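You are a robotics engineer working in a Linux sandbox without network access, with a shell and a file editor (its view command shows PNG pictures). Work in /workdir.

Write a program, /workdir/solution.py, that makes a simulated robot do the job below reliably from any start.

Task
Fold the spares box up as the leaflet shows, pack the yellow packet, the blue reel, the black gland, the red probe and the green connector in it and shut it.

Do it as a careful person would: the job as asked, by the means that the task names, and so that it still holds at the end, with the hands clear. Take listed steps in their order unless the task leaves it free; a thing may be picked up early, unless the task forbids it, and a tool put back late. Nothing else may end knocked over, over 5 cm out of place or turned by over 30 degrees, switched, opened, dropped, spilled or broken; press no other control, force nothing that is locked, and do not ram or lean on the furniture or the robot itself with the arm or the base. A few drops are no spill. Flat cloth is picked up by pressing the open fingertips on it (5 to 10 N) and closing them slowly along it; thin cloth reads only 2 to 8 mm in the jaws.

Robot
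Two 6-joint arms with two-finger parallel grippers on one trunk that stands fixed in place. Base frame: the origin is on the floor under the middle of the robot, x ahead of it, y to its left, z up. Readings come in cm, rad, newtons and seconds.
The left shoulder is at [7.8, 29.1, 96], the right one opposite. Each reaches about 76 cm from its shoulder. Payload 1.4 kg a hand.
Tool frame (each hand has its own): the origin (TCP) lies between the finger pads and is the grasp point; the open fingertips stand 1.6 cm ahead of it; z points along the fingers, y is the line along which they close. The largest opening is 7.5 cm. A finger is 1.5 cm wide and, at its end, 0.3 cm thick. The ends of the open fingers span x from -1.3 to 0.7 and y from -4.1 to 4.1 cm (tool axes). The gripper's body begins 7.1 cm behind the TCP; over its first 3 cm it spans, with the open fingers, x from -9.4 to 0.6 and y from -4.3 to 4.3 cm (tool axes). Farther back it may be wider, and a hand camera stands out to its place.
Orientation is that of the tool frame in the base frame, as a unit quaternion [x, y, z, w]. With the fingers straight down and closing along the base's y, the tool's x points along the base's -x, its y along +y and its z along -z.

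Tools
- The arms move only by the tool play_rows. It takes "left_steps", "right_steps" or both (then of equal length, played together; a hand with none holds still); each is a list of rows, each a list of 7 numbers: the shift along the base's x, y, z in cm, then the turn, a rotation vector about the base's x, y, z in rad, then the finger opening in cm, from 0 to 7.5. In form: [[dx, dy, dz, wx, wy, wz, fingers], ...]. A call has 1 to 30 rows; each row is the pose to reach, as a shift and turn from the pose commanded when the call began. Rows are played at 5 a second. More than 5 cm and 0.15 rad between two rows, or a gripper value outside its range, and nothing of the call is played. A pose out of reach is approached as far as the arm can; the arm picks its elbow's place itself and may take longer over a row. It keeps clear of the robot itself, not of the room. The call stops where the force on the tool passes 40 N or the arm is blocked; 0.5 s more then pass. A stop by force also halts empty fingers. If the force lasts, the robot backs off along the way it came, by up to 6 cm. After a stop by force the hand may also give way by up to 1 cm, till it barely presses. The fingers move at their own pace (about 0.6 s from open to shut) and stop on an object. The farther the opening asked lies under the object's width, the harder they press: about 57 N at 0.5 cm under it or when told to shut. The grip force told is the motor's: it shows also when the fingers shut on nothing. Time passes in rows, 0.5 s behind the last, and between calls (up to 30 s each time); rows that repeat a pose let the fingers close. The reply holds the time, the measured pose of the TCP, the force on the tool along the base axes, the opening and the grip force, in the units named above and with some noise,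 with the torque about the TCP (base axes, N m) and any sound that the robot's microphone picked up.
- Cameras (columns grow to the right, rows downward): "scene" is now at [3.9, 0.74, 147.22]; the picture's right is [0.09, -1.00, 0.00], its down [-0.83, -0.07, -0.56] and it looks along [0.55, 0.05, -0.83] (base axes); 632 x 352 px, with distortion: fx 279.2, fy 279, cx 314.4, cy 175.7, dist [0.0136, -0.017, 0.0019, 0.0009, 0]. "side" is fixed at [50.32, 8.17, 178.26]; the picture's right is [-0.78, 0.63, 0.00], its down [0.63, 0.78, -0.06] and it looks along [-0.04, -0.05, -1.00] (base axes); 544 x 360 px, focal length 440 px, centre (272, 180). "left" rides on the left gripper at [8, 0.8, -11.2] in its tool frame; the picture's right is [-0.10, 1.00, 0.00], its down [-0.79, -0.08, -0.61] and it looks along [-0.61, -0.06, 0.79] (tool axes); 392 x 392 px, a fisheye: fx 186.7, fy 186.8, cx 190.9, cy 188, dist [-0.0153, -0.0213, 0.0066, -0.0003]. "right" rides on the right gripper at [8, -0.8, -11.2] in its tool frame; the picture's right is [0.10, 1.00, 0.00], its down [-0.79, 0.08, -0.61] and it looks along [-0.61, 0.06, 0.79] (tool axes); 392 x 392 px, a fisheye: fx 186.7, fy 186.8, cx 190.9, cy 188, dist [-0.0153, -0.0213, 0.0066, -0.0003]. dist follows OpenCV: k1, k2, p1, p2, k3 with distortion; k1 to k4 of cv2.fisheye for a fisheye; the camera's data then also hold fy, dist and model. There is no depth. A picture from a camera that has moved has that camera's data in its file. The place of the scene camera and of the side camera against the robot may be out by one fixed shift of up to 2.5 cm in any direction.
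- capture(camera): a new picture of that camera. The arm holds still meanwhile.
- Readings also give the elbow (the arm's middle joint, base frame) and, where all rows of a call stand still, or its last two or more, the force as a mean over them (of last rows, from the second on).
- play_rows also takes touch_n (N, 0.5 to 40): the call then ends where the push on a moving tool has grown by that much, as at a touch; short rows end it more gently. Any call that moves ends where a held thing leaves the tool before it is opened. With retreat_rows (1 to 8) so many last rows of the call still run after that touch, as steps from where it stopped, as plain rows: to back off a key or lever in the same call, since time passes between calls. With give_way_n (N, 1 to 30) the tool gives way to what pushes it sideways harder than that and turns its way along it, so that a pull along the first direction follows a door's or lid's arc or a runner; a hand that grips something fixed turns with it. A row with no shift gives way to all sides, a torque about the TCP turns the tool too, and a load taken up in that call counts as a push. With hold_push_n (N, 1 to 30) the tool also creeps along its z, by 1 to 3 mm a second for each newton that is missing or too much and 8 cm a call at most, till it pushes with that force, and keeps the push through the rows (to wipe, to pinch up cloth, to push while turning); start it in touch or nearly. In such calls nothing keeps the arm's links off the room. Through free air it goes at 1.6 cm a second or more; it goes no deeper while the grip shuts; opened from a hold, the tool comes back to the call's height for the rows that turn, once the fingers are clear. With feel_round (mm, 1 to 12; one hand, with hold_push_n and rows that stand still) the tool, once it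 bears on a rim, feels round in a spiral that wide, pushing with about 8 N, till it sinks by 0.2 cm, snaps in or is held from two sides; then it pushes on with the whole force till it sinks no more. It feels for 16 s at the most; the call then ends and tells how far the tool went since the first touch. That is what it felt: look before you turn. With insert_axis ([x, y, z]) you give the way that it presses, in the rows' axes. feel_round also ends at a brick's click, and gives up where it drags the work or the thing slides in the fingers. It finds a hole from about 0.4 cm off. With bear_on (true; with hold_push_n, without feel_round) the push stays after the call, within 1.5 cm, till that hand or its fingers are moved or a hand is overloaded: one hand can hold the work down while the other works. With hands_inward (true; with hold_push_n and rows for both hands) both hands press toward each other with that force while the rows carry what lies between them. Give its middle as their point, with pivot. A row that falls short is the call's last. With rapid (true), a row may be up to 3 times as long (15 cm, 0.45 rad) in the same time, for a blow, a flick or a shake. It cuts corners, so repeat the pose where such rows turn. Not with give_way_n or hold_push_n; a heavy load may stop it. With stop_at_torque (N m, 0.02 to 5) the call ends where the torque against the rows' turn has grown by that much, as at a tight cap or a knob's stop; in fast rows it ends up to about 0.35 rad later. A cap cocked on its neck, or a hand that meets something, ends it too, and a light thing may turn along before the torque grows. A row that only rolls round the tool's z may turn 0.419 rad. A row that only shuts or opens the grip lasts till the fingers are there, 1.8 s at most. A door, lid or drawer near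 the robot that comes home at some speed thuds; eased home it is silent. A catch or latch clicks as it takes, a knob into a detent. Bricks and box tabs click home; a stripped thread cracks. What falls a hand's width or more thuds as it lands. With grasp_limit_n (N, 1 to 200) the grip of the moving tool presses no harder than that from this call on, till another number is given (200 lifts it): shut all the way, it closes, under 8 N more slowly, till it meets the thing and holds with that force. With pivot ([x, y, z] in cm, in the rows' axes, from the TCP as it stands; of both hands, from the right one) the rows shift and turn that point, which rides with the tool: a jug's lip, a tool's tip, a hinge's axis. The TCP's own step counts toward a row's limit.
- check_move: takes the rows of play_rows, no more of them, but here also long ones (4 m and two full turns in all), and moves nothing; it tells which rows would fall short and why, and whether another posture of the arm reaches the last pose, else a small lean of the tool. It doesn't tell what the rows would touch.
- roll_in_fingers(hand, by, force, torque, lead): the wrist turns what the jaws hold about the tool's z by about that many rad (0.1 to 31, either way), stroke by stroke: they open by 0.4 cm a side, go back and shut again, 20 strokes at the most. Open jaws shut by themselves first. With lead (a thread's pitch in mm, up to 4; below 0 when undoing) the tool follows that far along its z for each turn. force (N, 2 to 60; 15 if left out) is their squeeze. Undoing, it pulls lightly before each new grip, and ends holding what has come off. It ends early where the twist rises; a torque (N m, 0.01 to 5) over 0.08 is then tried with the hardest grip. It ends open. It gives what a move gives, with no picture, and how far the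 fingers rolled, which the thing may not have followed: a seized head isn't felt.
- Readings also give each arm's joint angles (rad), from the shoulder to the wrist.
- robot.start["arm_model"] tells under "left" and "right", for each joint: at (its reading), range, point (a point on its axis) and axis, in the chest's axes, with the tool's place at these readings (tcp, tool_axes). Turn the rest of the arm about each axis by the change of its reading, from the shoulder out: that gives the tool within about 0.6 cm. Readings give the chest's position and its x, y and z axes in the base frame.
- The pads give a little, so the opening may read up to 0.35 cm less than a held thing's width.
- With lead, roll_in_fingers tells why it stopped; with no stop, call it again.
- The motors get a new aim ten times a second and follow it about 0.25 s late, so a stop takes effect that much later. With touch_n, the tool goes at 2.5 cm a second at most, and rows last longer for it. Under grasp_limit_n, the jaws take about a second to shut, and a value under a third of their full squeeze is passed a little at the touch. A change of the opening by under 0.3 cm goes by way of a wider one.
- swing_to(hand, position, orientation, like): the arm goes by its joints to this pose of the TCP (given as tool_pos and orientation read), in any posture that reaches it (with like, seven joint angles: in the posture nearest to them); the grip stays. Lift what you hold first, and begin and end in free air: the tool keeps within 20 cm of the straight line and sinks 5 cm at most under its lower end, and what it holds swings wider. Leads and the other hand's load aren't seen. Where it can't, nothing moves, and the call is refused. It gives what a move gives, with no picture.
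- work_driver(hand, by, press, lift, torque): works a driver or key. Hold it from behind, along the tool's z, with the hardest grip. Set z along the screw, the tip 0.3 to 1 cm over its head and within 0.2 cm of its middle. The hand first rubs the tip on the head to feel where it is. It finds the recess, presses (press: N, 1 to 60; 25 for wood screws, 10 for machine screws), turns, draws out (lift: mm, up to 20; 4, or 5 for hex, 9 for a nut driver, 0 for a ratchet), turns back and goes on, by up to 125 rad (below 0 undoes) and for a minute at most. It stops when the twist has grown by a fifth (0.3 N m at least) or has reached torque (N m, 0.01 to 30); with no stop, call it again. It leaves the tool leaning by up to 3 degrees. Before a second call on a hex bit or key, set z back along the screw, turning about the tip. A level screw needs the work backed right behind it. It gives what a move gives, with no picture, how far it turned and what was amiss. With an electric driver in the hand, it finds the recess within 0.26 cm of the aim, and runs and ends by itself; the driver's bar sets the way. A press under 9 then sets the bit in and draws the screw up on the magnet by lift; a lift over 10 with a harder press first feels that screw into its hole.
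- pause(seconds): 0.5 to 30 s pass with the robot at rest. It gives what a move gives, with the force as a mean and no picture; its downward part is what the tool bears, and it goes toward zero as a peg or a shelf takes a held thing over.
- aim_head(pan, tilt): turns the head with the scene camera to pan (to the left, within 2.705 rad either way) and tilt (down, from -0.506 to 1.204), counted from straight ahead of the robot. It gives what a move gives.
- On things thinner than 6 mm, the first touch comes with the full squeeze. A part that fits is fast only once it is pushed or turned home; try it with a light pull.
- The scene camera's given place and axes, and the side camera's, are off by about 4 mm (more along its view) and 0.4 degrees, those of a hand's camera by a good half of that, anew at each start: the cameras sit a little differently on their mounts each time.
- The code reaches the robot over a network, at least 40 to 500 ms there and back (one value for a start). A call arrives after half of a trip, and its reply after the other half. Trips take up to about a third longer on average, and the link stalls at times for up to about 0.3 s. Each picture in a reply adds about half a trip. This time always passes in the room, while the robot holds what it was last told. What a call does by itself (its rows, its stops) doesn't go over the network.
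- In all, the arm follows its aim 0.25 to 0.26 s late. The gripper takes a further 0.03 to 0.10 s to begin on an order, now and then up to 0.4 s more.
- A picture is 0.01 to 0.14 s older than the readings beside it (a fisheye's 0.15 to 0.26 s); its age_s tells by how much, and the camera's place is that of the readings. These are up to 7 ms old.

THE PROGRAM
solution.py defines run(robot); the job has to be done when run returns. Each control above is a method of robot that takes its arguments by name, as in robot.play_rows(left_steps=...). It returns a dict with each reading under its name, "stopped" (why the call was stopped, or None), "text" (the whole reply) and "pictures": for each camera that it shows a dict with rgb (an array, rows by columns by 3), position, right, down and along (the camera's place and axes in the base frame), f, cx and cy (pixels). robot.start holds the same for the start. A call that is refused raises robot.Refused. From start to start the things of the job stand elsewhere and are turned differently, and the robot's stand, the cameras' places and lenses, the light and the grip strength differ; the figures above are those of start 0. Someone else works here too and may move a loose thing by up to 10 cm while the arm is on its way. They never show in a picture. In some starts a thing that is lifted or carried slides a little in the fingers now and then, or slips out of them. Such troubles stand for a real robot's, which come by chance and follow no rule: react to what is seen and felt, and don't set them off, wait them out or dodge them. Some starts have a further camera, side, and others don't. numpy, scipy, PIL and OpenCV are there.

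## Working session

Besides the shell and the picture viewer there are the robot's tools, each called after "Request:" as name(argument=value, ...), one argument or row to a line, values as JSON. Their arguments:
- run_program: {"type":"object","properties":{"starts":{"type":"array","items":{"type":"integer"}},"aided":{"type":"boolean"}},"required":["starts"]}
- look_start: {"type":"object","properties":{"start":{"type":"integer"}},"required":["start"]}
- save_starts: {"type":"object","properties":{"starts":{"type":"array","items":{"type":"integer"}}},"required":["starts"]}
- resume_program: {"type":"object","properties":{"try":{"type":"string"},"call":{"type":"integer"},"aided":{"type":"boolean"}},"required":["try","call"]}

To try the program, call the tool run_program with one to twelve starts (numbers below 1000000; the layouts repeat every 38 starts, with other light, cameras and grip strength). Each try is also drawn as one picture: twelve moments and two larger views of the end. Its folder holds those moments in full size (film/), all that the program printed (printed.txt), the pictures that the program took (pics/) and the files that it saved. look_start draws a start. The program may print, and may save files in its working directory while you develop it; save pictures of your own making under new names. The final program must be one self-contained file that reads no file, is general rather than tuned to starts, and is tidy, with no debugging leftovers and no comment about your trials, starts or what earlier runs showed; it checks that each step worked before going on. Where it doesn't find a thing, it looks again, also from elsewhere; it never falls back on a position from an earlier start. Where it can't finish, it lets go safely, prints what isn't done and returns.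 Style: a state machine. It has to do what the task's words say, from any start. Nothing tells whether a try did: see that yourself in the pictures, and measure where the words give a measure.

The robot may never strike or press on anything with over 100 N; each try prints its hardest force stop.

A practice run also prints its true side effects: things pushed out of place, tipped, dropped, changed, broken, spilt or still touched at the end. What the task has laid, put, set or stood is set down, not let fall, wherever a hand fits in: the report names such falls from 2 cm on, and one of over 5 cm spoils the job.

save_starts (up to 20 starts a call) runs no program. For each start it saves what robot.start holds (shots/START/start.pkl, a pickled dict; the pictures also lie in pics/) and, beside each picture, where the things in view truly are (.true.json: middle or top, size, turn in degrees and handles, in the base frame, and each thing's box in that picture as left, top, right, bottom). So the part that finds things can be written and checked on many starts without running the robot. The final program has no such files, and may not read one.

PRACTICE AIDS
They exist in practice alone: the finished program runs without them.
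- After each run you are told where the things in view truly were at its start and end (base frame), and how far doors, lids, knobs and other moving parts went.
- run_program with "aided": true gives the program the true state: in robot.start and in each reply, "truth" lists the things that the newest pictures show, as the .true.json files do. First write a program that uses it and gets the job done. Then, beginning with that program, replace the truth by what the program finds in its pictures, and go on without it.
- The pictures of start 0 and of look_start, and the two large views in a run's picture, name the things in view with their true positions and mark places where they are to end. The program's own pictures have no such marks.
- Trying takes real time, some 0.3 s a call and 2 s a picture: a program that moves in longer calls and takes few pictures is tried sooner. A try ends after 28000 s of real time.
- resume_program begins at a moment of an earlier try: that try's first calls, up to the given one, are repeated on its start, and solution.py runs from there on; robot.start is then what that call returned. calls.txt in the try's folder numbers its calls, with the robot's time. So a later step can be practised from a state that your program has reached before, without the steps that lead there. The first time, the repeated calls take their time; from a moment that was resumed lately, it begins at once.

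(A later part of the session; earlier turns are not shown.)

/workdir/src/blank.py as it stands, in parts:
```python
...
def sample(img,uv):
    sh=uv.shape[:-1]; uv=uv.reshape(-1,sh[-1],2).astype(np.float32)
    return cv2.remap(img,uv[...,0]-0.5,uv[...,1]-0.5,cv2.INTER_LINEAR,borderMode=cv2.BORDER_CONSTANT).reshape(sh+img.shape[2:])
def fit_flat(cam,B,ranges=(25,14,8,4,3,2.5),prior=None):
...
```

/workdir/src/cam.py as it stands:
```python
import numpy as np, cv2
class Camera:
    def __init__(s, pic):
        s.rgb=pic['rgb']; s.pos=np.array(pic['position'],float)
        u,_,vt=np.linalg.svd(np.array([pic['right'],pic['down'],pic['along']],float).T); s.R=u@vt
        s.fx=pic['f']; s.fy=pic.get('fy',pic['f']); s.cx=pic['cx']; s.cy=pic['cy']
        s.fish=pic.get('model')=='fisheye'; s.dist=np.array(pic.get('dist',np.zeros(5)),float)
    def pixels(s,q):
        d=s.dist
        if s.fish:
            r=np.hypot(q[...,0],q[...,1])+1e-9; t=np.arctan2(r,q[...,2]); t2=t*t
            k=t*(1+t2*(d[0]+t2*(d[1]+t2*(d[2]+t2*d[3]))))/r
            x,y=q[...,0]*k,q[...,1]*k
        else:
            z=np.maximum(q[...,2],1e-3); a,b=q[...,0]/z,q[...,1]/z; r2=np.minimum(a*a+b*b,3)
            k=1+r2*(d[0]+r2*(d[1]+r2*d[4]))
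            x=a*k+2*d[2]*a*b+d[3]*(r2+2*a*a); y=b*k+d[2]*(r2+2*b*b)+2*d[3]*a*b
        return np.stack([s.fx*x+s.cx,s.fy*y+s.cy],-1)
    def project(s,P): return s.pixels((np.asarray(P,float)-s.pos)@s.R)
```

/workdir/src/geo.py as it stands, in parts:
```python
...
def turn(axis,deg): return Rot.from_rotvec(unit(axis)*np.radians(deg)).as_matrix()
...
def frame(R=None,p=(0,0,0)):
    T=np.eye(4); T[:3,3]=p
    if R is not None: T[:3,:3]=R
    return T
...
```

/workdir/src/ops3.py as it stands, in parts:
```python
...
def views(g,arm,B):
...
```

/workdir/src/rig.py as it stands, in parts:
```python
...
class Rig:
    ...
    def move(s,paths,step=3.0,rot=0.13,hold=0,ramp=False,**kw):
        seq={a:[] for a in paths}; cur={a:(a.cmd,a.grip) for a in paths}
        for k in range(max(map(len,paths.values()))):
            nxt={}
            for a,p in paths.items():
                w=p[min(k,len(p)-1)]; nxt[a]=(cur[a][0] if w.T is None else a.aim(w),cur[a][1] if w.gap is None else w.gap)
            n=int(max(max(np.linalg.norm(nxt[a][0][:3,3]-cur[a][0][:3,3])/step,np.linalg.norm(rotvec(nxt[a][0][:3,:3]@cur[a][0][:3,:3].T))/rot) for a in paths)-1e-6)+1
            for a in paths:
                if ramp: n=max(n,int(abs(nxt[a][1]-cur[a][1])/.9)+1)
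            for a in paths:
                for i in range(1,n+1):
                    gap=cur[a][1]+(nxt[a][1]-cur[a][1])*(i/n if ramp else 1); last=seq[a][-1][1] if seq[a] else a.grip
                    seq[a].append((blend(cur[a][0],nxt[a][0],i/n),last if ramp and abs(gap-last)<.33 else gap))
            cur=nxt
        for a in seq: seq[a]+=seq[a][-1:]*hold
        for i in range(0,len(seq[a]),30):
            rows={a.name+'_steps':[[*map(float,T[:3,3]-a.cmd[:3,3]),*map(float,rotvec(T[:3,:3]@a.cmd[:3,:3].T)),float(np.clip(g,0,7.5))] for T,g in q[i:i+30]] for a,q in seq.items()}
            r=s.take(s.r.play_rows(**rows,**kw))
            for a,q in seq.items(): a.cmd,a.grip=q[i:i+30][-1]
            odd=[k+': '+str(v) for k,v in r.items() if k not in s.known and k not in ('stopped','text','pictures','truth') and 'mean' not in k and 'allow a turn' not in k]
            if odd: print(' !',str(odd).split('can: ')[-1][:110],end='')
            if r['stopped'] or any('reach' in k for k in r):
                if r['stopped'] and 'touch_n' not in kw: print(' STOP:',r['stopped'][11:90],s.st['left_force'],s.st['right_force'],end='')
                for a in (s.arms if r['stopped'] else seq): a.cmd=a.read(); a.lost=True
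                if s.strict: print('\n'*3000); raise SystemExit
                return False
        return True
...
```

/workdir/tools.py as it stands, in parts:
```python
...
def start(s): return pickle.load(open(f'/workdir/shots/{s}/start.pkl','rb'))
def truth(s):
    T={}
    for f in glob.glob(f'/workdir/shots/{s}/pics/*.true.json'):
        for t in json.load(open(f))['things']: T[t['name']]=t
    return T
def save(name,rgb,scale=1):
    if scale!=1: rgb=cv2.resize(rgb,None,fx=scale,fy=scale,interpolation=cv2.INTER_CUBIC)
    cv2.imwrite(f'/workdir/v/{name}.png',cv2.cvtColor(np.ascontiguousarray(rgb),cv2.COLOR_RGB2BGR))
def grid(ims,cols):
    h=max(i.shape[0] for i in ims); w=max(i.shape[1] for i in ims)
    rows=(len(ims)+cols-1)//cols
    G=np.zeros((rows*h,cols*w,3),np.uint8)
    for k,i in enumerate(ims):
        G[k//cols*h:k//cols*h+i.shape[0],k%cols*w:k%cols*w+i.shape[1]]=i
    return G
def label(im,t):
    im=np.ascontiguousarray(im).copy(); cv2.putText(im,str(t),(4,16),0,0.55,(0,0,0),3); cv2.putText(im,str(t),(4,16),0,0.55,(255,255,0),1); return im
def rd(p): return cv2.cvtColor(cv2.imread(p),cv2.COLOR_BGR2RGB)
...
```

Request:
run_program(
  starts=[33,1,15,7],
  aided=true,
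)

```text
start 33: the program ran to its end; ended at 726 s after 368 calls; force stops 0; side effects: none; picture: runs/055_start33/film.png
truly, at the start (base frame, cm): spares box middle [39.9, 2.1, 72.1], turned -176.0 degrees; yellow packet middle [37.2, 27.1, 73.0], turned 24.0 degrees; spares box inside top [39.9, 1.9, 72.3], turned -176.0 degrees; blue reel middle [60.2, 26.9, 72.9], turned -42.0 degrees; black gland middle [33.8, 36.4, 73.1], turned 178.0 degrees; red probe middle [52.7, -43.5, 73.0], turned 3.0 degrees; green connector middle [60.2, -18.3, 73.0], turned -63.0 degrees; surge arrester socket middle [37.0, -58.5, 74.3], turned -83.0 degrees; black plug-in fuse middle [35.0, -66.0, 73.1], turned -86.0 degrees; black fuse holder middle [50.0, -60.5, 75.1], turned -94.0 degrees; red fuse holder middle [50.0, -66.5, 75.1], turned -85.0 degrees; red plug-in fuse middle [35.0, -72.0, 73.1], turned -98.0 degrees; spares box right front ear middle [27.5, 11.0, 72.1], turned to -0.0 degrees (shut 90.0, open 0.0); spares box inner wall middle [38.8, 17.5, 72.1], turned to -0.0 degrees (shut 90.0, open 0.0); spares box wall top middle [39.0, 14.7, 72.1], turned to -0.0 degrees (shut 90.0, open 0.0); spares box front wall middle [39.2, 11.8, 72.1], turned to -0.0 degrees (shut 90.0, open 0.0)
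truly, at the end (base frame, cm): spares box middle [40.4, 2.5, 72.2], turned 178.0 degrees; yellow packet middle [50.1, 36.1, 73.0], turned 24.0 degrees; spares box inside top [40.4, 2.3, 72.3], turned 178.0 degrees; blue reel middle [60.2, 26.9, 72.9], turned -42.0 degrees; black gland middle [33.8, 36.4, 73.1], turned 178.0 degrees; red probe middle [52.7, -43.5, 73.0], turned 3.0 degrees; green connector middle [60.2, -18.3, 73.0], turned -63.0 degrees; spares box lid flap middle [39.6, -22.4, 75.4], turned to 101.0 degrees (shut 90.0, open 0.0); spares box right lid wing middle [31.1, -16.2, 74.7], turned to 90.2 degrees (shut 90.0, open 0.0); spares box wall top middle [40.8, 13.1, 76.3], turned to 34.4 degrees (shut 90.0, open 0.0); spares box lid middle [39.8, -16.4, 72.7], turned to 6.1 degrees (shut 90.0, open 0.0); spares box inner wall middle [40.7, 11.1, 78.1], turned to 60.8 degrees (shut 90.0, open 0.0); spares box right front ear middle [34.0, 9.6, 75.2], turned to 88.3 degrees (shut 90.0, open 0.0); spares box left lid wing middle [48.2, -16.8, 74.6], turned to 100.9 degrees (shut 90.0, open 0.0); spares box front wall middle [40.7, 11.4, 74.1], turned to 48.4 degrees (shut 90.0, open 0.0); spares box right back ear middle [32.3, -6.3, 75.1], turned to 37.1 degrees (shut 90.0, open 0.0)
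truly, parts that move: spares box right front ear turns from 90 (shut) to 0 (open) degrees: -0 at the start, -26.1 to 171.7 on the way, 88.3 at the end; spares box inner wall turns from 90 (shut) to 0 (open) degrees: -0 at the start, -1.5 to 112.3 on the way, 60.8 at the end; spares box wall top turns from 90 (shut) to 0 (open) degrees: -0 at the start, -0 to 67.7 on the way, 34.4 at the end; spares box front wall turns from 90 (shut) to 0 (open) degrees: -0 at the start, -0.3 to 90.2 on the way, 48.4 at the end; spares box right lid wing turns from 90 (shut) to 0 (open) degrees: 0 at the start, 0 to 172 on the way, 90.2 at the end; spares box lid flap turns from 90 (shut) to 0 (open) degrees: 0 at the start, 0 to 172 on the way, 101 at the end; spares box lid turns from 90 (shut) to 0 (open) degrees: 0 at the start, -0.2 to 28.2 on the way, 6.1 at the end; spares box right back ear turns from 90 (shut) to 0 (open) degrees: 0 at the start, -26.5 to 37.4 on the way, 37.1 at the end

start 1: the program ran to its end; ended at 138 s after 105 calls; force stops 0; side effects: none; picture: runs/055_start1/film.png
truly, at the start (base frame, cm): spares box middle [50.7, 3.8, 72.1], turned 169.0 degrees; yellow packet middle [45.0, 30.3, 73.0], turned 104.0 degrees; spares box inside top [50.6, 3.6, 72.3], turned 169.0 degrees; blue reel middle [32.6, 26.9, 72.9], turned 44.0 degrees; black gland middle [41.5, 21.1, 73.1], turned 57.0 degrees; red probe middle [42.5, -35.6, 73.0], turned -149.0 degrees; green connector middle [59.3, -34.0, 73.0], turned -146.0 degrees; spares box right lid wing middle [36.5, -13.0, 72.1], turned to 0.0 degrees (shut 90.0, open 0.0); spares box right back ear middle [37.3, -3.4, 72.1], turned to 0.0 degrees (shut 90.0, open 0.0);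 spares box lid middle [47.0, -14.7, 72.1], turned to -0.0 degrees (shut 90.0, open 0.0); spares box lid flap middle [45.3, -23.3, 72.1], turned to 0.0 degrees (shut 90.0, open 0.0); spares box back wall middle [48.8, -5.7, 72.1], turned to -0.0 degrees (shut 90.0, open 0.0); spares box right front ear middle [41.1, 15.7, 72.1], turned to -0.0 degrees (shut 90.0, open 0.0); spares box right side middle [39.2, 6.1, 72.1], turned to 0.0 degrees (shut 90.0, open 0.0); spares box left lid wing middle [57.3, -17.1, 72.1], turned to 0.0 degrees (shut 90.0, open 0.0); spares box left back ear middle [60.3, -8.0, 72.1], turned to 0.0 degrees (shut 90.0, open 0.0)
truly, at the end (base frame, cm): spares box middle [51.8, 3.7, 72.2], turned 168.0 degrees; yellow packet middle [45.0, 30.3, 73.0], turned 104.0 degrees; spares box inside top [51.8, 3.5, 72.3], turned 168.0 degrees; blue reel middle [32.6, 26.9, 72.9], turned 44.0 degrees; black gland middle [41.5, 21.1, 73.1], turned 57.0 degrees; red probe middle [42.5, -35.6, 73.0], turned -149.0 degrees; green connector middle [59.3, -34.0, 73.0], turned -146.0 degrees; spares box lid flap middle [46.3, -23.4, 72.2], turned to 0.0 degrees (shut 90.0, open 0.0); spares box right front ear middle [42.4, 15.6, 72.2], turned to 0.0 degrees (shut 90.0, open 0.0); spares box right lid wing middle [37.6, -13.0, 72.2], turned to 0.0 degrees (shut 90.0, open 0.0); spares box lid middle [48.0, -14.8, 72.2], turned to 0.1 degrees (shut 90.0, open 0.0); spares box right side middle [40.4, 6.1, 72.2], turned to 0.0 degrees (shut 90.0, open 0.0); spares box inner wall middle [55.0, 18.8, 72.2], turned to -0.0 degrees (shut 90.0, open 0.0); spares box wall top middle [54.4, 16.1, 72.2], turned to -0.0 degrees (shut 90.0, open 0.0); spares box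 right back ear middle [38.4, -3.4, 72.2], turned to 0.0 degrees (shut 90.0, open 0.0); spares box front wall middle [53.8, 13.2, 72.2], turned to 0.0 degrees (shut 90.0, open 0.0)
truly, parts that move: spares box right lid wing turns from 90 (shut) to 0 (open) degrees: 0 at the start, 0 to 0 on the way, 0 at the end; spares box right back ear turns from 90 (shut) to 0 (open) degrees: 0 at the start, 0 to 0 on the way, 0 at the end; spares box lid turns from 90 (shut) to 0 (open) degrees: -0 at the start, -0 to 0.1 on the way, 0.1 at the end; spares box lid flap turns from 90 (shut) to 0 (open) degrees: 0 at the start, 0 to 0 on the way, 0 at the end; spares box back wall turns from 90 (shut) to 0 (open) degrees: -0 at the start, -0 to -0 on the way, -0 at the end; spares box right front ear turns from 90 (shut) to 0 (open) degrees: -0 at the start, -0 to -0 on the way, 0 at the end; spares box right side turns from 90 (shut) to 0 (open) degrees: 0 at the start, 0 to 0 on the way, 0 at the end; spares box left lid wing turns from 90 (shut) to 0 (open) degrees: 0 at the start, 0 to 0 on the way, 0 at the end

start 15: the program ran to its end; ended at 150 s after 105 calls; force stops 0; side effects: none; picture: runs/055_start15/film.png
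truly, at the start (base frame, cm): spares box middle [46.5, -10.3, 72.1], turned -29.0 degrees; yellow packet middle [43.2, 19.6, 73.0], turned -161.0 degrees; spares box inside top [46.6, -10.1, 72.3], turned -29.0 degrees; blue reel middle [34.8, 20.6, 72.9], turned -84.0 degrees; black gland middle [47.7, 27.8, 73.1], turned -148.0 degrees; red probe middle [44.7, -52.2, 73.0], turned -106.0 degrees; green connector middle [51.1, -33.5, 73.0], turned 73.0 degrees; spares box left front ear middle [31.6, -13.1, 72.1], turned to -0.0 degrees (shut 90.0, open 0.0); spares box left back ear middle [41.0, 3.9, 72.1], turned to 0.0 degrees (shut 90.0, open 0.0); spares box left side middle [36.3, -4.6, 72.1], turned to 0.0 degrees (shut 90.0, open 0.0); spares box inner wall middle [39.0, -23.8, 72.1], turned to -0.0 degrees (shut 90.0, open 0.0); spares box wall top middle [40.4, -21.3, 72.1], turned to -0.0 degrees (shut 90.0, open 0.0); spares box front wall middle [41.8, -18.8, 72.1], turned to -0.0 degrees (shut 90.0, open 0.0); spares box left lid wing middle [46.6, 11.7, 72.1], turned to 0.0 degrees (shut 90.0, open 0.0); spares box back wall middle [51.2, -1.8, 72.1], turned to -0.0 degrees (shut 90.0, open 0.0); spares box right front ear middle [52.0, -24.5, 72.1], turned to -0.0 degrees (shut 90.0, open 0.0)
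truly, at the end (base frame, cm): spares box middle [47.9, -10.4, 72.2], turned -29.0 degrees; yellow packet middle [43.2, 19.6, 73.0], turned -161.0 degrees; spares box inside top [48.0, -10.3, 72.3], turned -29.0 degrees; blue reel middle [34.8, 20.6, 72.9], turned -84.0 degrees; black gland middle [47.7, 27.8, 73.1], turned -148.0 degrees; red probe middle [44.7, -52.2, 73.0], turned -106.0 degrees; green connector middle [51.1, -33.5, 73.0], turned 73.0 degrees; spares box inner wall middle [40.5, -24.0, 72.2], turned to -0.0 degrees (shut 90.0, open 0.0); spares box wall top middle [41.9, -21.5, 72.2], turned to 0.0 degrees (shut 90.0, open 0.0); spares box left front ear middle [33.0, -13.4, 72.2], turned to 0.0 degrees (shut 90.0, open 0.0); spares box front wall middle [43.3, -19.0, 72.2], turned to 0.0 degrees (shut 90.0, open 0.0); spares box right front ear middle [53.5, -24.6, 72.2], turned to 0.0 degrees (shut 90.0, open 0.0); spares box left lid wing middle [47.8, 11.5, 72.2], turned to 0.0 degrees (shut 90.0, open 0.0); spares box left side middle [37.7, -4.8, 72.2], turned to 0.0 degrees (shut 90.0, open 0.0); spares box left back ear middle [42.3, 3.7, 72.2], turned to 0.0 degrees (shut 90.0, open 0.0); spares box right side middle [58.2, -16.1, 72.2], turned to 0.0 degrees (shut 90.0, open 0.0)
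truly, parts that move: spares box left front ear turns from 90 (shut) to 0 (open) degrees: -0 at the start, -0 to -0 on the way, 0 at the end; spares box left back ear turns from 90 (shut) to 0 (open) degrees: 0 at the start, 0 to 0 on the way, 0 at the end; spares box left side turns from 90 (shut) to 0 (open) degrees: 0 at the start, 0 to 0 on the way, 0 at the end; spares box inner wall turns from 90 (shut) to 0 (open) degrees: -0 at the start, -0 to -0 on the way, -0 at the end; spares box wall top turns from 90 (shut) to 0 (open) degrees: -0 at the start, -0 to -0 on the way, 0 at the end; spares box front wall turns from 90 (shut) to 0 (open) degrees: -0 at the start, -0 to -0 on the way, 0 at the end; spares box left lid wing turns from 90 (shut) to 0 (open) degrees: 0 at the start, 0 to 0 on the way, 0 at the end; spares box back wall turns from 90 (shut) to 0 (open) degrees: -0 at the start, -0 to -0 on the way, -0 at the end

start 7: the program ran to its end; ended at 178 s after 111 calls; force stops 0; side effects: none; picture: runs/055_start7/film.png
truly, at the start (base frame, cm): spares box middle [38.3, -11.1, 72.1], turned -170.0 degrees; yellow packet middle [68.2, 8.4, 73.0], turned -80.0 degrees; spares box inside top [38.4, -11.3, 72.3], turned -170.0 degrees; blue reel middle [54.6, 14.9, 72.9], turned -136.0 degrees; black gland middle [35.8, 20.6, 73.1], turned 72.0 degrees; red probe middle [28.6, -44.2, 73.0], turned 71.0 degrees; green connector middle [22.9, -24.7, 73.0], turned -74.0 degrees; spares box right back ear middle [28.5, -22.7, 72.1], turned to 0.0 degrees (shut 90.0, open 0.0); spares box right lid wing middle [31.2, -31.9, 72.1], turned to 0.0 degrees (shut 90.0, open 0.0); spares box back wall middle [40.0, -20.7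, 72.1], turned to -0.0 degrees (shut 90.0, open 0.0); spares box right side middle [26.8, -13.1, 72.1], turned to 0.0 degrees (shut 90.0, open 0.0); spares box lid middle [41.6, -29.8, 72.1], turned to -0.0 degrees (shut 90.0, open 0.0); spares box lid flap middle [43.1, -38.4, 72.1], turned to 0.0 degrees (shut 90.0, open 0.0); spares box left back ear middle [51.5, -18.6, 72.1], turned to 0.0 degrees (shut 90.0, open 0.0); spares box right front ear middle [25.1, -3.5, 72.1], turned to -0.0 degrees (shut 90.0, open 0.0); spares box left lid wing middle [52.1, -28.2, 72.1], turned to 0.0 degrees (shut 90.0, open 0.0)
truly, at the end (base frame, cm): spares box middle [39.6, -11.4, 72.2], turned -170.0 degrees; yellow packet middle [68.2, 8.4, 73.0], turned -80.0 degrees; spares box inside top [39.7, -11.6, 72.3], turned -170.0 degrees; blue reel middle [54.6, 14.9, 72.9], turned -136.0 degrees; black gland middle [35.8, 20.6, 73.1], turned 72.0 degrees; red probe middle [28.6, -44.2, 73.0], turned 71.0 degrees; green connector middle [22.9, -24.7, 73.0], turned -74.0 degrees; spares box right lid wing middle [32.4, -32.2, 72.2], turned to 0.0 degrees (shut 90.0, open 0.0); spares box right back ear middle [29.7, -22.9, 72.2], turned to 0.1 degrees (shut 90.0, open 0.0); spares box lid middle [42.8, -30.1, 72.2], turned to 0.1 degrees (shut 90.0, open 0.0); spares box back wall middle [41.3, -21.0, 72.2], turned to -0.0 degrees (shut 90.0, open 0.0); spares box lid flap middle [44.3, -38.7, 72.2], turned to -0.0 degrees (shut 90.0, open 0.0); spares box right side middle [28.1, -13.4, 72.2], turned to 0.0 degrees (shut 90.0, open 0.0); spares box left lid wing middle [53.4, -28.6, 72.2], turned to 0.0 degrees (shut 90.0, open 0.0); spares box left back ear middle [52.8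, -19.0, 72.2], turned to 0.0 degrees (shut 90.0, open 0.0); spares box right front ear middle [26.4, -3.8, 72.2], turned to 0.0 degrees (shut 90.0, open 0.0)
truly, parts that move: spares box right back ear turns from 90 (shut) to 0 (open) degrees: 0 at the start, 0 to 0.1 on the way, 0.1 at the end; spares box right lid wing turns from 90 (shut) to 0 (open) degrees: 0 at the start, 0 to 0 on the way, 0 at the end; spares box back wall turns from 90 (shut) to 0 (open) degrees: -0 at the start, -0 to -0 on the way, -0 at the end; spares box right side turns from 90 (shut) to 0 (open) degrees: 0 at the start, 0 to 0 on the way, 0 at the end; spares box lid turns from 90 (shut) to 0 (open) degrees: -0 at the start, -0 to 0.1 on the way, 0.1 at the end; spares box lid flap turns from 90 (shut) to 0 (open) degrees: 0 at the start, 0 to 0 on the way, -0 at the end; spares box left back ear turns from 90 (shut) to 0 (open) degrees: 0 at the start, 0 to 0 on the way, 0 at the end; spares box right front ear turns from 90 (shut) to 0 (open) degrees: -0 at the start, -0 to -0 on the way, 0 at the end
```

```bash
cd /workdir; for d in $(ls -d runs/* | tail -4); do echo $d; grep . $d/printed.txt | cut -c1-300; done
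```

```text
runs/055_start1
Mon Dec 21 23:14:29 2026 /workdir/runs/055_start1
left 9
right 10
Mon Dec 21 23:16:04 2026 
runs/055_start15
Mon Dec 21 23:14:31 2026 /workdir/runs/055_start15
left 8
right 11
Mon Dec 21 23:16:11 2026 
runs/055_start33
Mon Dec 21 23:14:30 2026 /workdir/runs/055_start33
 <(24.0, 24.0, 0) 4.7>  grip yellow packet 3.37
 <(0,) 10.9> <(0,) 8.6>drag  box [39.0, 5.1, 72.2] -172.0 t0
wall top left (0, 1, -10, np.float64(2.864144370723557))
 touch(-0.84 0.29 a-3 g7.25 f0)>0 grip(-0.74 0.20 a-2 g7.02 f4)>0 sweep(-0.45 0.20 a4 g6.03 f5)>4 up(-0.37 0.38 a48 g4.64 f0)>2 [55] rest 3 WT=3 box [39.0, 5.2, 72.2] -172.0 t0
 touch(-0.79 0.32 a-3 g7.26 f0)>3 grip(-0.59 0.15 a-2 g6.99 f4)>3 sweep(-0.37 0.15 a4 g5.98 f15)>6 up(0.14 0.33 a48 g4.41 f0)>13 [57] rest 13 WT=13 box [39.0, 5.3, 72.2] -172.0 t0
 touch(-0.79 0.19 a-2 g7.23 f0)>13 grip(-0.58 0.18 a-2 g5.97 f11)>13 up(0.16 0.61 a49 g4.53 f8)>37 [66] rest 14 IW=9 WT=14 box [39.0, 5.2, 72.2] -172.0 t0
 touch(-0.79 0.18 a-1 g7.23 f0)>14 grip(-0.51 0.21 a-2 g5.80 f9)>13 up(0.05 0.67 a48 g4.07 f9)>35 [65] rest 15 IW=17 WT=15 box [39.0, 4.9, 72.2] -172.0 t0
left side left (4, 1, 0, np.float64(2.4324593317884435))
 touch(-0.74 0.29 a-3 g6.57 f0)>0 grip(-0.24 0.22 a-2 g5.79 f8)>0 sweep(-0.39 0.22 a4 g5.78 f6)>7 up(-0.16 0.46 a47 g3.71 f0)>0 [59] rest 0 IW=17 WT=15 box [39.2, 4.9, 72.1] -172.0 t0
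 touch(-0.80 0.35 a-3 g6.65 f0)>0 grip(-0.41 0.13 a-2 g5.88 f7)>0 sweep(-0.57 0.17 a3 g5.88 f6)>6 up(-0.34 0.40 a47 g3.80 f0)>13 [60] rest 13 IW=17 LS=13 WT=15 box [39.3, 5.0, 72.1] -173.0 t0
 touch(-1.38 0.21 a-1 g7.24 f0)>13 grip(-0.90 0.21 a-1 g5.99 f11)>14 up(-0.70 0.54 a48 g4.54 f8)>60 [72] rest 27 IW=17 LS=27 WT=15 box [38.6, 4.7, 72.2] -172.0 t0
right side left (-4, -1, -10, np.float64(2.245241590288237))
 touch(-1.01 0.23 a-4 g6.73 f0)>0 grip(-0.88 0.31 a-3 g5.77 f5)>1 sweep(-0.87 0.30 a3 g5.75 f4)>8 up(-0.41 0.36 a47 g3.84 f0)>22 [58] rest 22 IW=17 LS=27 RS=22 WT=15 box [38.6, 4.7, 72.1] -172.0 t0
 touch(-1.54 0.22 a-1 g7.20 f0)>22 grip(-1.38 0.18 a-1 g5.94 f5)>22 up(-0.77 0.42 a48 g4.11 f7)>77 [81] rest 36 IW=17 LS=26 RS=36 WT=15 box [39.1, 4.6, 72.1] -173.0 t0
 <13.5>  hold [-0.4, 0.0, 19.6] [ 0.31  9.7  -0.21]
 <(0, 18, 150) 1.7 6.5> peak 137 [7.6, 0.7, 12.3]
 left side LS=81 RS=36 box [39.1, 4.6, 72.1] -172.0 t0
 <12.0>  hold [-0.3, 0.2, 20.1] [ 0.2  -9.74 -0.14]
 <(10, 18, -60) 1.5 2.8> peak 142 [-3.9, 0.7, 13.4]
 right side IW=17 LS=81 RBE=-11 RFE=-11 RS=87 WT=15 box [39.1, 4.6, 72.1] -172.0 t0
 <(-1, 0) 7.2>shift IW=17 LS=81 RBE=-11 RFE=-11 RS=87 WT=15 box [40.0, 0.3, 72.2] -180.0 t0
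 <13.5>  hold [-1.1, 1.1, 20.4] [  0.25 -10.69  -0.18]
 <(30, 20, 0, 0) 1.8 6.2>right back ear 37 87 IW=17 RBE=37 RFE=-11 RS=87 WT=15 box [40.1, 0.2, 72.1] -179.0 t0
 <(30, -3, 90, 0) 3.8 6.4>left back ear 93 81 IW=17 LBE=93 LS=81 RFE=-11 WT=15 box [40.0, 0.2, 72.1] -179.0 t0
 <14.5>  hold [0.1, -0.7, 19.9] [ 0.44  4.86 -0.21]
 <(30, 5, 90, 0) 2.5 1.3>left front ear 93 82 IW=17 LBE=93 LFE=93 LS=82 RBE=37 RS=87 WT=15 box [40.0, 0.2, 72.1] -179.0 t0
 <(30, 12, 0, 8) 2.5 1.9>right front ear 92 84 IW=17 LBE=93 LS=81 RBE=37 RFE=92 RS=84 WT=15 box [40.5, -0.1, 72.1] 178.0 t0
 <(-1, 35) 7.8 2.3>10 [86, 41, 41, '?', 84, 93, 92] [40.5, -0.1, 72.1] [-0.2, 0.0, 4.0] 5.37 1.2 [ 0.01 -5.8   4.79]
 ! ['stopped in row 4 (left hand): the held thing left the tool; the commanded pose is now the measured one'] STOP: row 4 (left hand): the held thing left the tool; the commanded pose is now the  [2.7, -1.3, 1.2] [0.6, -0.4, -0.2]12 [85, 54, 57, 84, '?', 89, 90] [40.5, -0.3, 72.1] [2.7, -1.3, 1.2] 4
14 [88, 59, 87, 86, '?', 89, 89] [40.6, -0.2, 72.1] [-1.9, 0.7, 5.3] 2.62 1.8 [-0.14 -6.09  2.6 ]
sq [90, 68, 112, 88, 88, 90, 90] [40.8, 0.2, 72.2] [-1.1, 0.2, 0.6] 0.85 53.3 [-0.23 -7.08  2.19]
rel FW=61 IW=64 LBE=92 LFE=88 LS=82 RBE=37 RFE=88 RS=85 WT=36 box [40.5, 1.2, 72.2] 179.0 t0
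FW=50 IW=61 RBE=37 RFE=88 WT=35 box [40.5, 1.2, 72.1] 179.0 t0
left lid wing right (0, 1, 0, np.float64(4.324078652437027))
 touch(-0.62 0.17 a-3 g5.83 f0)>0 grip(0.03 0.30 a-3 g4.48 f8)>0 sweep(0.08 0.29 a4 g4.45 f6)>8 ! ['stops so far: 1', 'stopped in row 9 (right hand): the arm was blocked (hand on something outside); the comma STOP: row 9 (right hand): the arm was blocked (hand on something outside); the comman [0.1,
 ! ['stops so far: 1'] ! ['stops so far: 1'] ! ['stops so far: 1'] ! ['stops so far: 1'] ! ['stops so far: 1'] ! ['stops so far: 1'] touch(-1.30 0.12 a-1 g6.44 f0)>16 ! ['stops so far: 1'] ! ['stops so far: 1'] grip(-1.01 0.24 a-1 g5.19 f17)>16 ! ['stops so far: 1'] ! ['stops so far: 2', 'stopped in
right lid wing right (0, 1, -20, np.float64(1.8139815762841138))
 ! ['stops so far: 2'] ! ['stops so far: 2'] ! ['stops so far: 2'] ! ['stops so far: 2'] ! ['stops so far: 2'] touch(-0.85 0.15 a-3 g5.82 f0)>0 ! ['stops so far: 2'] ! ['stops so far: 2'] grip(-0.67 0.31 a-3 g5.15 f4)>0 ! ['stops so far: 2'] sweep(-0.66 0.28 a4 g4.88 f9)>8 ! ['stops so far: 2'] ! ['
 ! ['stops so far: 2'] ! ['stops so far: 2'] ! ['stops so far: 2'] ! ['stops so far: 2'] touch(-1.60 0.13 a-2 g6.41 f0)>15 ! ['stops so far: 2'] ! ['stops so far: 2'] grip(-1.20 0.20 a-1 g5.21 f15)>16 ! ['stops so far: 2'] ! ['stops so far: 2'] up(-0.58 0.45 a50 g3.65 f8)>71 [76] ! ['stops so far: 2
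lid flap right (0, -1, 0, np.float64(3.9978725041719745))
 ! ['stops so far: 2'] ! ['stops so far: 2'] ! ['stops so far: 2'] ! ['stops so far: 2'] ! ['stops so far: 2'] touch(-0.71 0.11 a-3 g5.88 f0)>0 ! ['stops so far: 2'] ! ['stops so far: 2'] grip(-0.67 0.32 a-3 g5.66 f4)>0 ! ['stops so far: 2'] sweep(-0.49 0.31 a3 g4.78 f5)>7 ! ['stops so far: 2'] ! ['
 ! ['stops so far: 2'] ! ['stops so far: 2'] ! ['stops so far: 2'] ! ['stops so far: 2'] touch(-1.48 0.08 a-2 g6.59 f0)>10 ! ['stops so far: 2'] ! ['stops so far: 2'] grip(-1.11 0.24 a-1 g5.24 f15)>12 ! ['stops so far: 2'] ! ['stops so far: 2'] up(-0.47 0.47 a48 g3.78 f11)>61 [70] ! ['stops so far: 
 ! ['stops so far: 2'] ! ['stops so far: 2'] <5.1> ! ['stops so far: 2'] ! ['stops so far: 2'] ! ['stops so far: 2'] ! ['stops so far: 2'] ! ['stops so far: 2']  hold [0.1, -0.6, 20.0] [ 0.34 10.18 -0.34]
 <(-10, 18, 180) 4.3 3.3> ! ['stops so far: 2'] ! ['stops so far: 2'] ! ['stops so far: 2'] peak 172 [1.0, -1.0, 11.6] ! ['stops so far: 2']
 left lid wing LBE=92 LLW=101 LS=81 LF=30 RBE=37 RLW=35 RS=85 box [40.5, 1.6, 72.1] 178.0 t0
 <(10, 18, 90) 2.6 2.1> ! ['stops so far: 2'] ! ['stops so far: 2'] ! ['stops so far: 2'] ! ['stops so far: 2'] peak 172 [-0.3, 0.0, 9.1] ! ['stops so far: 2']
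 right lid wing LBE=92 LLW=101 LS=81 LF=30 RBE=37 RLW=101 RS=85 box [40.5, 1.6, 72.1] 178.0 t0
 ! ['stops so far: 2'] ! ['stops so far: 2'] ! ['stops so far: 2'] <5.0> ! ['stops so far: 2'] ! ['stops so far: 2'] ! ['stops so far: 2'] ! ['stops so far: 2'] ! ['stops so far: 2'] ! ['stops so far: 2']  hold [0.3, -0.4, 19.5] [ 0.39 14.17 -0.49]
 <(25, 18, 90) 9.8 3.9> ! ['stops so far: 2'] ! ['stops so far: 2'] ! ['stops so far: 2'] ! ['stops so far: 2'] peak 172 [0.8, -0.1, 10.1] ! ['stops so far: 2']
 lid flap LBE=92 LLW=101 LS=81 LF=101 RBE=37 RLW=101 RS=85 box [40.5, 1.6, 72.2] 178.0 t0
 ! ['stops so far: 2'] ! ['stops so far: 2'] ! ['stops so far: 2'] <(1, 25) 4.2 21.0> ! ['stops so far: 2'] ! ['stops so far: 2'] ! ['stops so far: 2'] ! ['stops so far: 2'] ! ['stops so far: 2']lifted BW=10 IW=61 LBE=92 LLW=101 L=28 LF=101 RBE=37 RLW=90 RS=80 box [40.9, 4.8, 73.4] 178.0 t10
 ! ['stops so far: 2'] ! ['stops so far: 2'] ! ['stops so far: 2']lid LBE=92 LLW=101 L=6 LF=101 RBE=37 RLW=90 RS=80 WT=34 box [40.4, 2.5, 72.2] 178.0 t0
 ! ['stops so far: 2'] ! ['stops so far: 2']Mon Dec 21 23:22:37 2026 
runs/055_start7
Mon Dec 21 23:14:30 2026 /workdir/runs/055_start7
left 6
right 12
Mon Dec 21 23:16:23 2026 
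```

```bash
cd /workdir
sed -i "s/ and 'allow a turn' not in k\]/ and 'allow a turn' not in k and 'stop' not in k]/" src/rig.py
ls runs/055_start33/pics | wc -l; ls runs/055_start33/pics | grep png | tr '\n' ' ' | cut -c1-1800; ls runs/055_start33/pics | head -5
```

```text
100
000_left.png 000_right.png 000_scene.png 000_side.png 021_side.png 036_side.png 148_side.png 160_side.png 164_side.png 168_side.png 180_side.png 183_side.png 188_side.png 201_side.png 209_side.png 210_scene.png 211_left.png 212_right.png 221_side.png 222_side.png 223_scene.png 224_left.png 225_right.png 233_side.png 237_side.png 250_side.png 251_side.png 252_scene.png 253_left.png 254_right.png 262_side.png 268_scene.png 270_scene.png 272_scene.png 274_scene.png 275_left.png 278_side.png 284_side.png 359_side.png 368_side.png 372_side.png 377_side.png 380_side.png 384_side.png 396_side.png 399_side.png 404_side.png 410_side.png 414_side.png 417_side.png 
000_left.json
000_left.png
000_right.json
000_right.png
000_scene.json
```

```bash
cd /workdir && python - <<'E'
from tools import *
d='runs/055_start33/pics/'
ims=[label(cv2.resize(rd(d+n+'_scene.png')[110:270,190:450],None,fx=2.4,fy=2.4,interpolation=cv2.INTER_CUBIC),n) for n in ('210','274')]+[label(rd(d+n+'.png'),n) for n in ('211_left','224_left','253_left')]
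G=np.zeros((384+392,1248,3),np.uint8); G[:384]=grid(ims[:2],2); G[384:,:1176]=grid(ims[2:],3); save('a',G)
E
```

```text
(no output)
```

View /workdir/v/a.png

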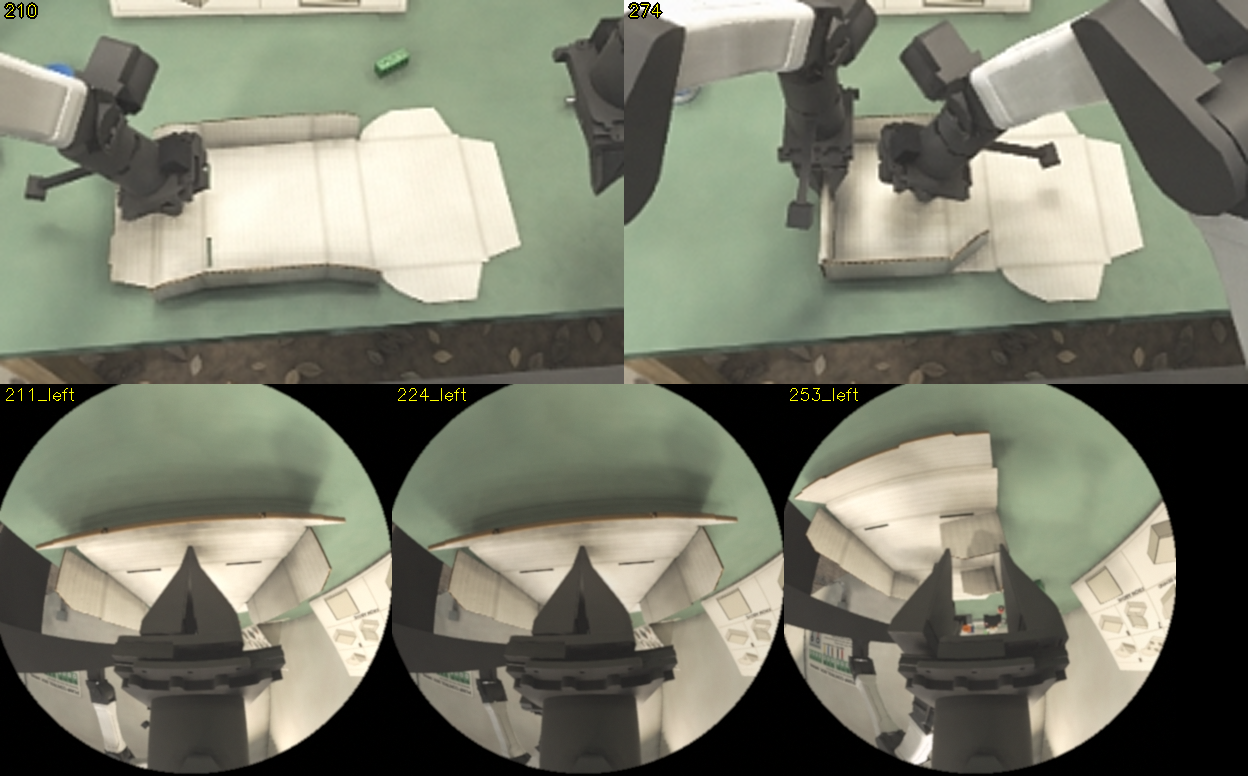

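```bash
cd /workdir && cat > an14.py <<'E'
import sys; sys.path.insert(0,'src')
from tools import *; from blank import *
np.set_printoptions(precision=0,suppress=True,linewidth=200)
ims=[]
for st in (1,7,15):
    D=pickle.load(open('runs/055_start%d/views.pkl'%st,'rb')); b=truth(st)['spares box']; B=frame(turn(Z_,b['yaw']),(*b['centre'][:2],72))
    L=[d for d in D if d[0]=='left']
    ims+=[L[k][1]['rgb'] for k in (0,3,5)]
    for d in (D[0],L[0]):
        c=Camera(d[1]); B1,n,dg=fit_flat(c,B); ok=dg['ok']&(np.abs(dg['e'])<.6); eye=app(inv(B1),c.pos); near=((eye-OP)*ON).sum(1)
        for name,m in (('near',ok&(near>12)),('far',ok&(near<-12))):
            P=OP[m]+Z_*.28; uv=c.project(app(B1,P)); nn=c.project(app(B1,P+ON[m]*.05))-uv; tg=c.project(app(B1,P+np.cross(Z_,ON[m])*.05))-uv
            n=np.stack([tg[:,1],-tg[:,0]],1); n/=np.linalg.norm(n,axis=1)[:,None]; n*=np.sign((nn*n).sum(1))[:,None]
            if m.sum()<5: continue
            t=np.arange(-4,5.01,.75); S=sample(c.rgb.astype(np.float32),uv[:,None]+t[None,:,None]*n[:,None]).mean(0)
            print(st,d[0],name,m.sum(),'strip %.2f'%((c.project(app(B1,OP[m]))-uv)*n).sum(1).mean(),'R',S[:,0],'R-G',S[:,0]-S[:,1])
save('a',cv2.resize(grid(ims,3),None,fx=.85,fy=.85,interpolation=cv2.INTER_AREA))
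E
python an14.py
```

```text
1 scene near 78 strip 0.36 R [255. 255. 255. 255. 254. 243. 208. 181. 176. 178. 178. 177. 176.] R-G [ 2.  2.  3.  3.  3.  5.  4.  0. -3. -5. -6. -6. -6.]
1 scene far 145 strip -0.40 R [255. 255. 255. 255. 251. 227. 192. 176. 174. 174. 174. 173. 173.] R-G [ 3.  3.  3.  3.  4.  2. -1. -4. -6. -7. -7. -8. -8.]
1 left near 8 strip 0.79 R [255. 255. 255. 254. 251. 238. 215. 189. 169. 165. 168. 172. 177.] R-G [ 4.  4.  5.  6.  7.  7.  6.  4.  1. -2. -4. -5. -6.]
1 left far 108 strip -0.77 R [254. 253. 253. 249. 237. 219. 198. 181. 173. 171. 171. 171. 171.] R-G [  5.   5.   5.   5.   3.   1.  -2.  -5.  -7.  -9.  -9. -10. -10.]
7 scene near 75 strip 0.27 R [252. 252. 252. 252. 252. 244. 201. 173. 176. 180. 182. 182. 183.] R-G [  3.   3.   3.   3.   2.   1.  -2.  -6. -10. -12. -12. -13. -13.]
7 scene far 96 strip -0.44 R [254. 254. 254. 254. 254. 238. 203. 194. 196. 197. 197. 197. 197.] R-G [  1.   1.   1.   1.   1.  -2.  -7. -10. -12. -13. -13. -13. -13.]
7 left near 8 strip 0.72 R [220. 220. 220. 222. 224. 215. 171. 127. 113. 121. 131. 140. 145.] R-G [13. 13. 13. 13. 12. 11.  8.  3. -1. -4. -5. -5. -4.]
7 left far 83 strip -0.82 R [248. 247. 247. 247. 241. 215. 178. 160. 158. 159. 160. 160. 161.] R-G [  6.   6.   5.   5.   4.   1.  -3.  -6.  -9. -10. -10. -10. -10.]
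15 scene near 79 strip 0.32 R [217. 217. 217. 217. 215. 199. 158. 125. 118. 121. 122. 123. 123.] R-G [ -7.  -7.  -7.  -7.  -8. -10. -13. -17. -20. -22. -24. -24. -24.]
15 scene far 128 strip -0.41 R [232. 232. 233. 233. 226. 196. 153. 131. 128. 130. 130. 131. 133.] R-G [ -7.  -7.  -8.  -9. -11. -14. -18. -22. -24. -25. -25. -25. -25.]
15 left near 6 strip 0.66 R [255. 255. 255. 255. 255. 253. 226. 178. 155. 156. 160. 163. 165.] R-G [ -0.  -0.   0.   0.  -0.  -1.  -5. -11. -17. -22. -25. -26. -27.]
15 left far 95 strip -0.80 R [253. 253. 253. 253. 250. 224. 184. 167. 165. 166. 166. 166. 166.] R-G [ -0.  -0.  -0.  -1.  -2. -10. -18. -23. -26. -27. -27. -28. -27.]
```

View /workdir/v/a.png

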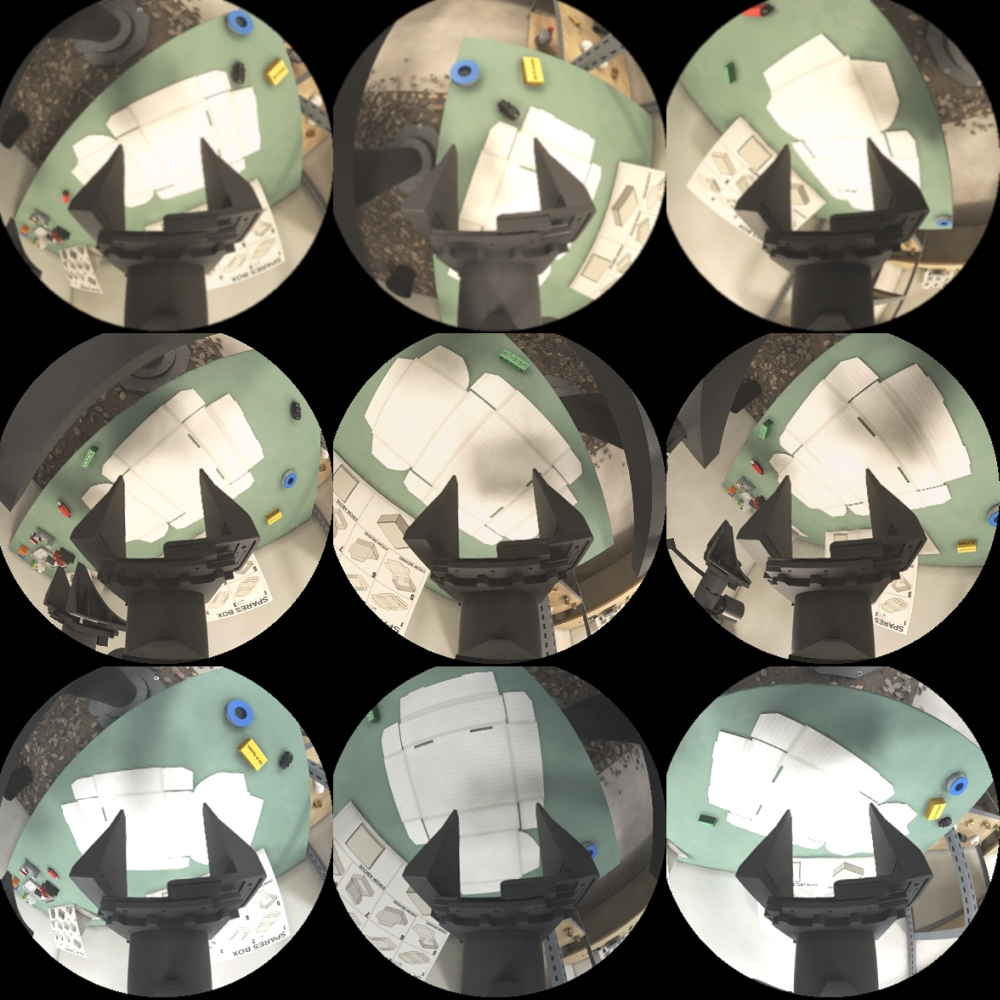

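```bash
cd /workdir && cat > an15.py <<'E'
import sys; sys.path.insert(0,'src')
from tools import *; from blank import *
ims=[]
xs=np.arange(90,8,-.4); ys=np.arange(60,-75,-.4); G=np.stack(np.broadcast_arrays(xs[:,None],ys[None],72.),-1)
for st in range(int(sys.argv[1]),int(sys.argv[2])):
    S=start(st); c=Camera(S['pictures']['scene']); im=sample(c.rgb,c.project(G)).copy()
    for x in (20,30,60,70): cv2.line(im,(0,int((90-x)/.4)),(8,int((90-x)/.4)),(255,0,0),1)
    cv2.rectangle(im,(int((60-23)/.4),int((90-54.5)/.4)),(int((60+30)/.4),int((90-24.2)/.4)),(255,0,255),1)
    ims.append(label(im,st))
save('a',grid(ims,4))
E
python an15.py 0 20; python - <<'E'
import sys; sys.path.insert(0,'/workdir')
import tools
for s in range(38):
    T=tools.truth(s); b=T['spares box']
    print(s,b['centre'][:2],b['yaw'],' '.join('%s(%.0f,%.0f)'%(n[:3],*T[n]['centre'][:2]) if n in T else n[:3]+'?' for n in ('yellow packet','blue reel','black gland','red probe','green connector')))
print({n:t['size'] for n,t in tools.truth(33).items() if 'spares' not in n})
E
```

```text
0 [45.8, 1.1] 172.0 yel(36,30) blu(48,30) bla(63,19) red(74,-30) gre(65,-28)
1 [50.7, 3.8] 169.0 yel(45,30) blu(33,27) bla(42,21) red(42,-36) gre(59,-34)
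2 [32.4, -1.7] 174.0 yel(46,29) blu(54,12) bla(30,34) red(55,-27) gre(49,-15)
3 [47.5, -8.0] 172.0 yel(48,22) blu(68,26) bla(39,31) red(49,-45) gre(64,-26)
4 [45.5, 9.5] 178.0 yel(31,34) blu(39,44) bla(28,24) red(30,-20) gre(55,-29)
5 [50.6, 13.8] -163.0 yel(39,38) blu(63,36) bla(49,40) red(70,-17) gre(63,-26)
6 [48.1, -3.0] -169.0 yel(51,32) blu(41,26) bla(59,17) red(38,-41) gre(42,-34)
7 [38.3, -11.1] -170.0 yel(68,8) blu(55,15) bla(36,21) red(29,-44) gre(23,-25)
8 [41.7, 4.4] -180.0 yel(47,37) blu(33,33) bla(50,28) red(30,-31) gre(41,-34)
9 [49.0, 10.4] -175.0 yel(58,35) blu(49,37) bla(39,34) red(31,2) gre(47,-26)
10 [49.7, 1.1] -155.0 yel(55,31) blu(62,21) bla(42,27) red(40,-31) gre(63,-38)
11 [47.8, 9.5] -145.0 yel(66,26) blu(56,36) bla(64,39) red(44,-29) gre(64,-28)
12 [50.8, 4.6] 175.0 yel(41,28) blu(75,37) bla(51,30) red(41,-31) gre(70,-31)
13 [41.4, 0.0] -167.0 yel(22,8) blu(43,26) bla(34,24) red(29,-33) gre(38,-34)
14 [45.1, 1.4] 150.0 yel(38,35) blu(62,20) bla(54,32) red(51,-39) gre(65,-9)
15 [46.5, -10.3] -29.0 yel(43,20) blu(35,21) bla(48,28) red(45,-52) gre(51,-34)
16 [46.2, -10.8] 170.0 yel(36,22) blu(52,20) bla(59,22) red(56,-42) gre(42,-54)
17 [43.7, -1.8] 158.0 yel(54,31) blu(57,18) bla(37,21) red(50,-35) gre(57,-33)
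18 [42.1, 3.6] 147.0 yel(22,14) blu(26,22) bla(53,28) red(30,-46) gre(62,-24)
19 [39.4, 7.4] 160.0 yel(59,41) blu(44,36) bla(24,26) red(30,-32) gre(40,-29)
20 [45.8, -5.1] 177.0 yel(66,15) blu(39,20) bla(32,16) red(33,-39) gre(41,-43)
21 [40.3, -6.9] -175.0 yel(37,17) blu(34,25) bla(29,16) red(66,-35) gre(28,-27)
22 [42.6, 1.8] 163.0 yel(58,25) blu(46,30) bla(26,32) red(27,-39) gre(51,-30)
23 [44.6, 3.8] -150.0 yel(37,30) blu(60,34) bla(37,38) red(51,-29) gre(63,-35)
24 [44.0, -2.8] 176.0 yel(46,21) blu(34,25) bla(33,16) red(26,-44) gre(50,-40)
25 [38.1, 1.7] 155.0 yel(33,27) blu(50,31) bla(58,-6) red(51,-37) gre(39,-30)
26 [35.8, 6.0] 176.0 yel(42,29) blu(53,26) bla(36,41) red(50,-25) gre(37,-40)
27 [47.9, 10.5] -170.0 yel(34,35) blu(65,38) bla(49,35) red(54,-30) gre(46,-38)
28 [45.1, -7.0] 158.0 yel(47,17) blu(59,16) bla(64,6) red(26,-29) gre(58,-28)
29 [45.7, -9.7] -173.0 yel(57,13) blu(61,21) bla(39,24) red(63,-42) gre(33,-25)
30 [37.3, -3.8] 168.0 yel(36,25) blu(57,13) bla(54,25) red(35,-57) gre(29,-40)
31 [41.7, -1.0] 153.0 yel(41,25) blu(63,15) bla(52,21) red(52,-20) gre(57,-30)
32 [44.3, 5.6] 174.0 yel(28,7) blu(57,26) bla(45,34) red(45,-39) gre(37,-30)
33 [39.9, 2.1] -176.0 yel(37,27) blu(60,27) bla(34,36) red(53,-44) gre(60,-18)
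34 [39.2, 4.3] 157.0 yel(28,38) blu(43,31) bla(21,26) red(55,-22) gre(41,-35)
35 [47.0, 6.9] -158.0 yel(57,37) blu(66,37) bla(62,28) red(61,-35) gre(71,-25)
36 [50.0, -20.2] -28.0 yel(64,20) blu(42,6) bla(41,20) red(43,-53) gre(33,-41)
37 [35.7, 1.3] 179.0 yel(53,17) blu(49,30) bla(29,26) red(48,-31) gre(55,-7)
{'yellow packet': [5.6, 3.4, 2.0], 'blue reel': [5.2, 5.2, 1.8], 'black gland': [2.6, 4.2, 2.3], 'red probe': [2.3, 6.6, 2.0], 'green connector': [4.7, 1.5, 2.1], 'surge arrester socket': [3.6, 8.2, 4.6], 'black plug-in fuse': [1.6, 4.4, 2.2], 'black fuse holder': [1.8, 7.8, 6.2], 'red fuse holder': [1.8, 7.8, 6.2], 'red plug-in fuse': [1.6, 4.4, 2.2]}
```

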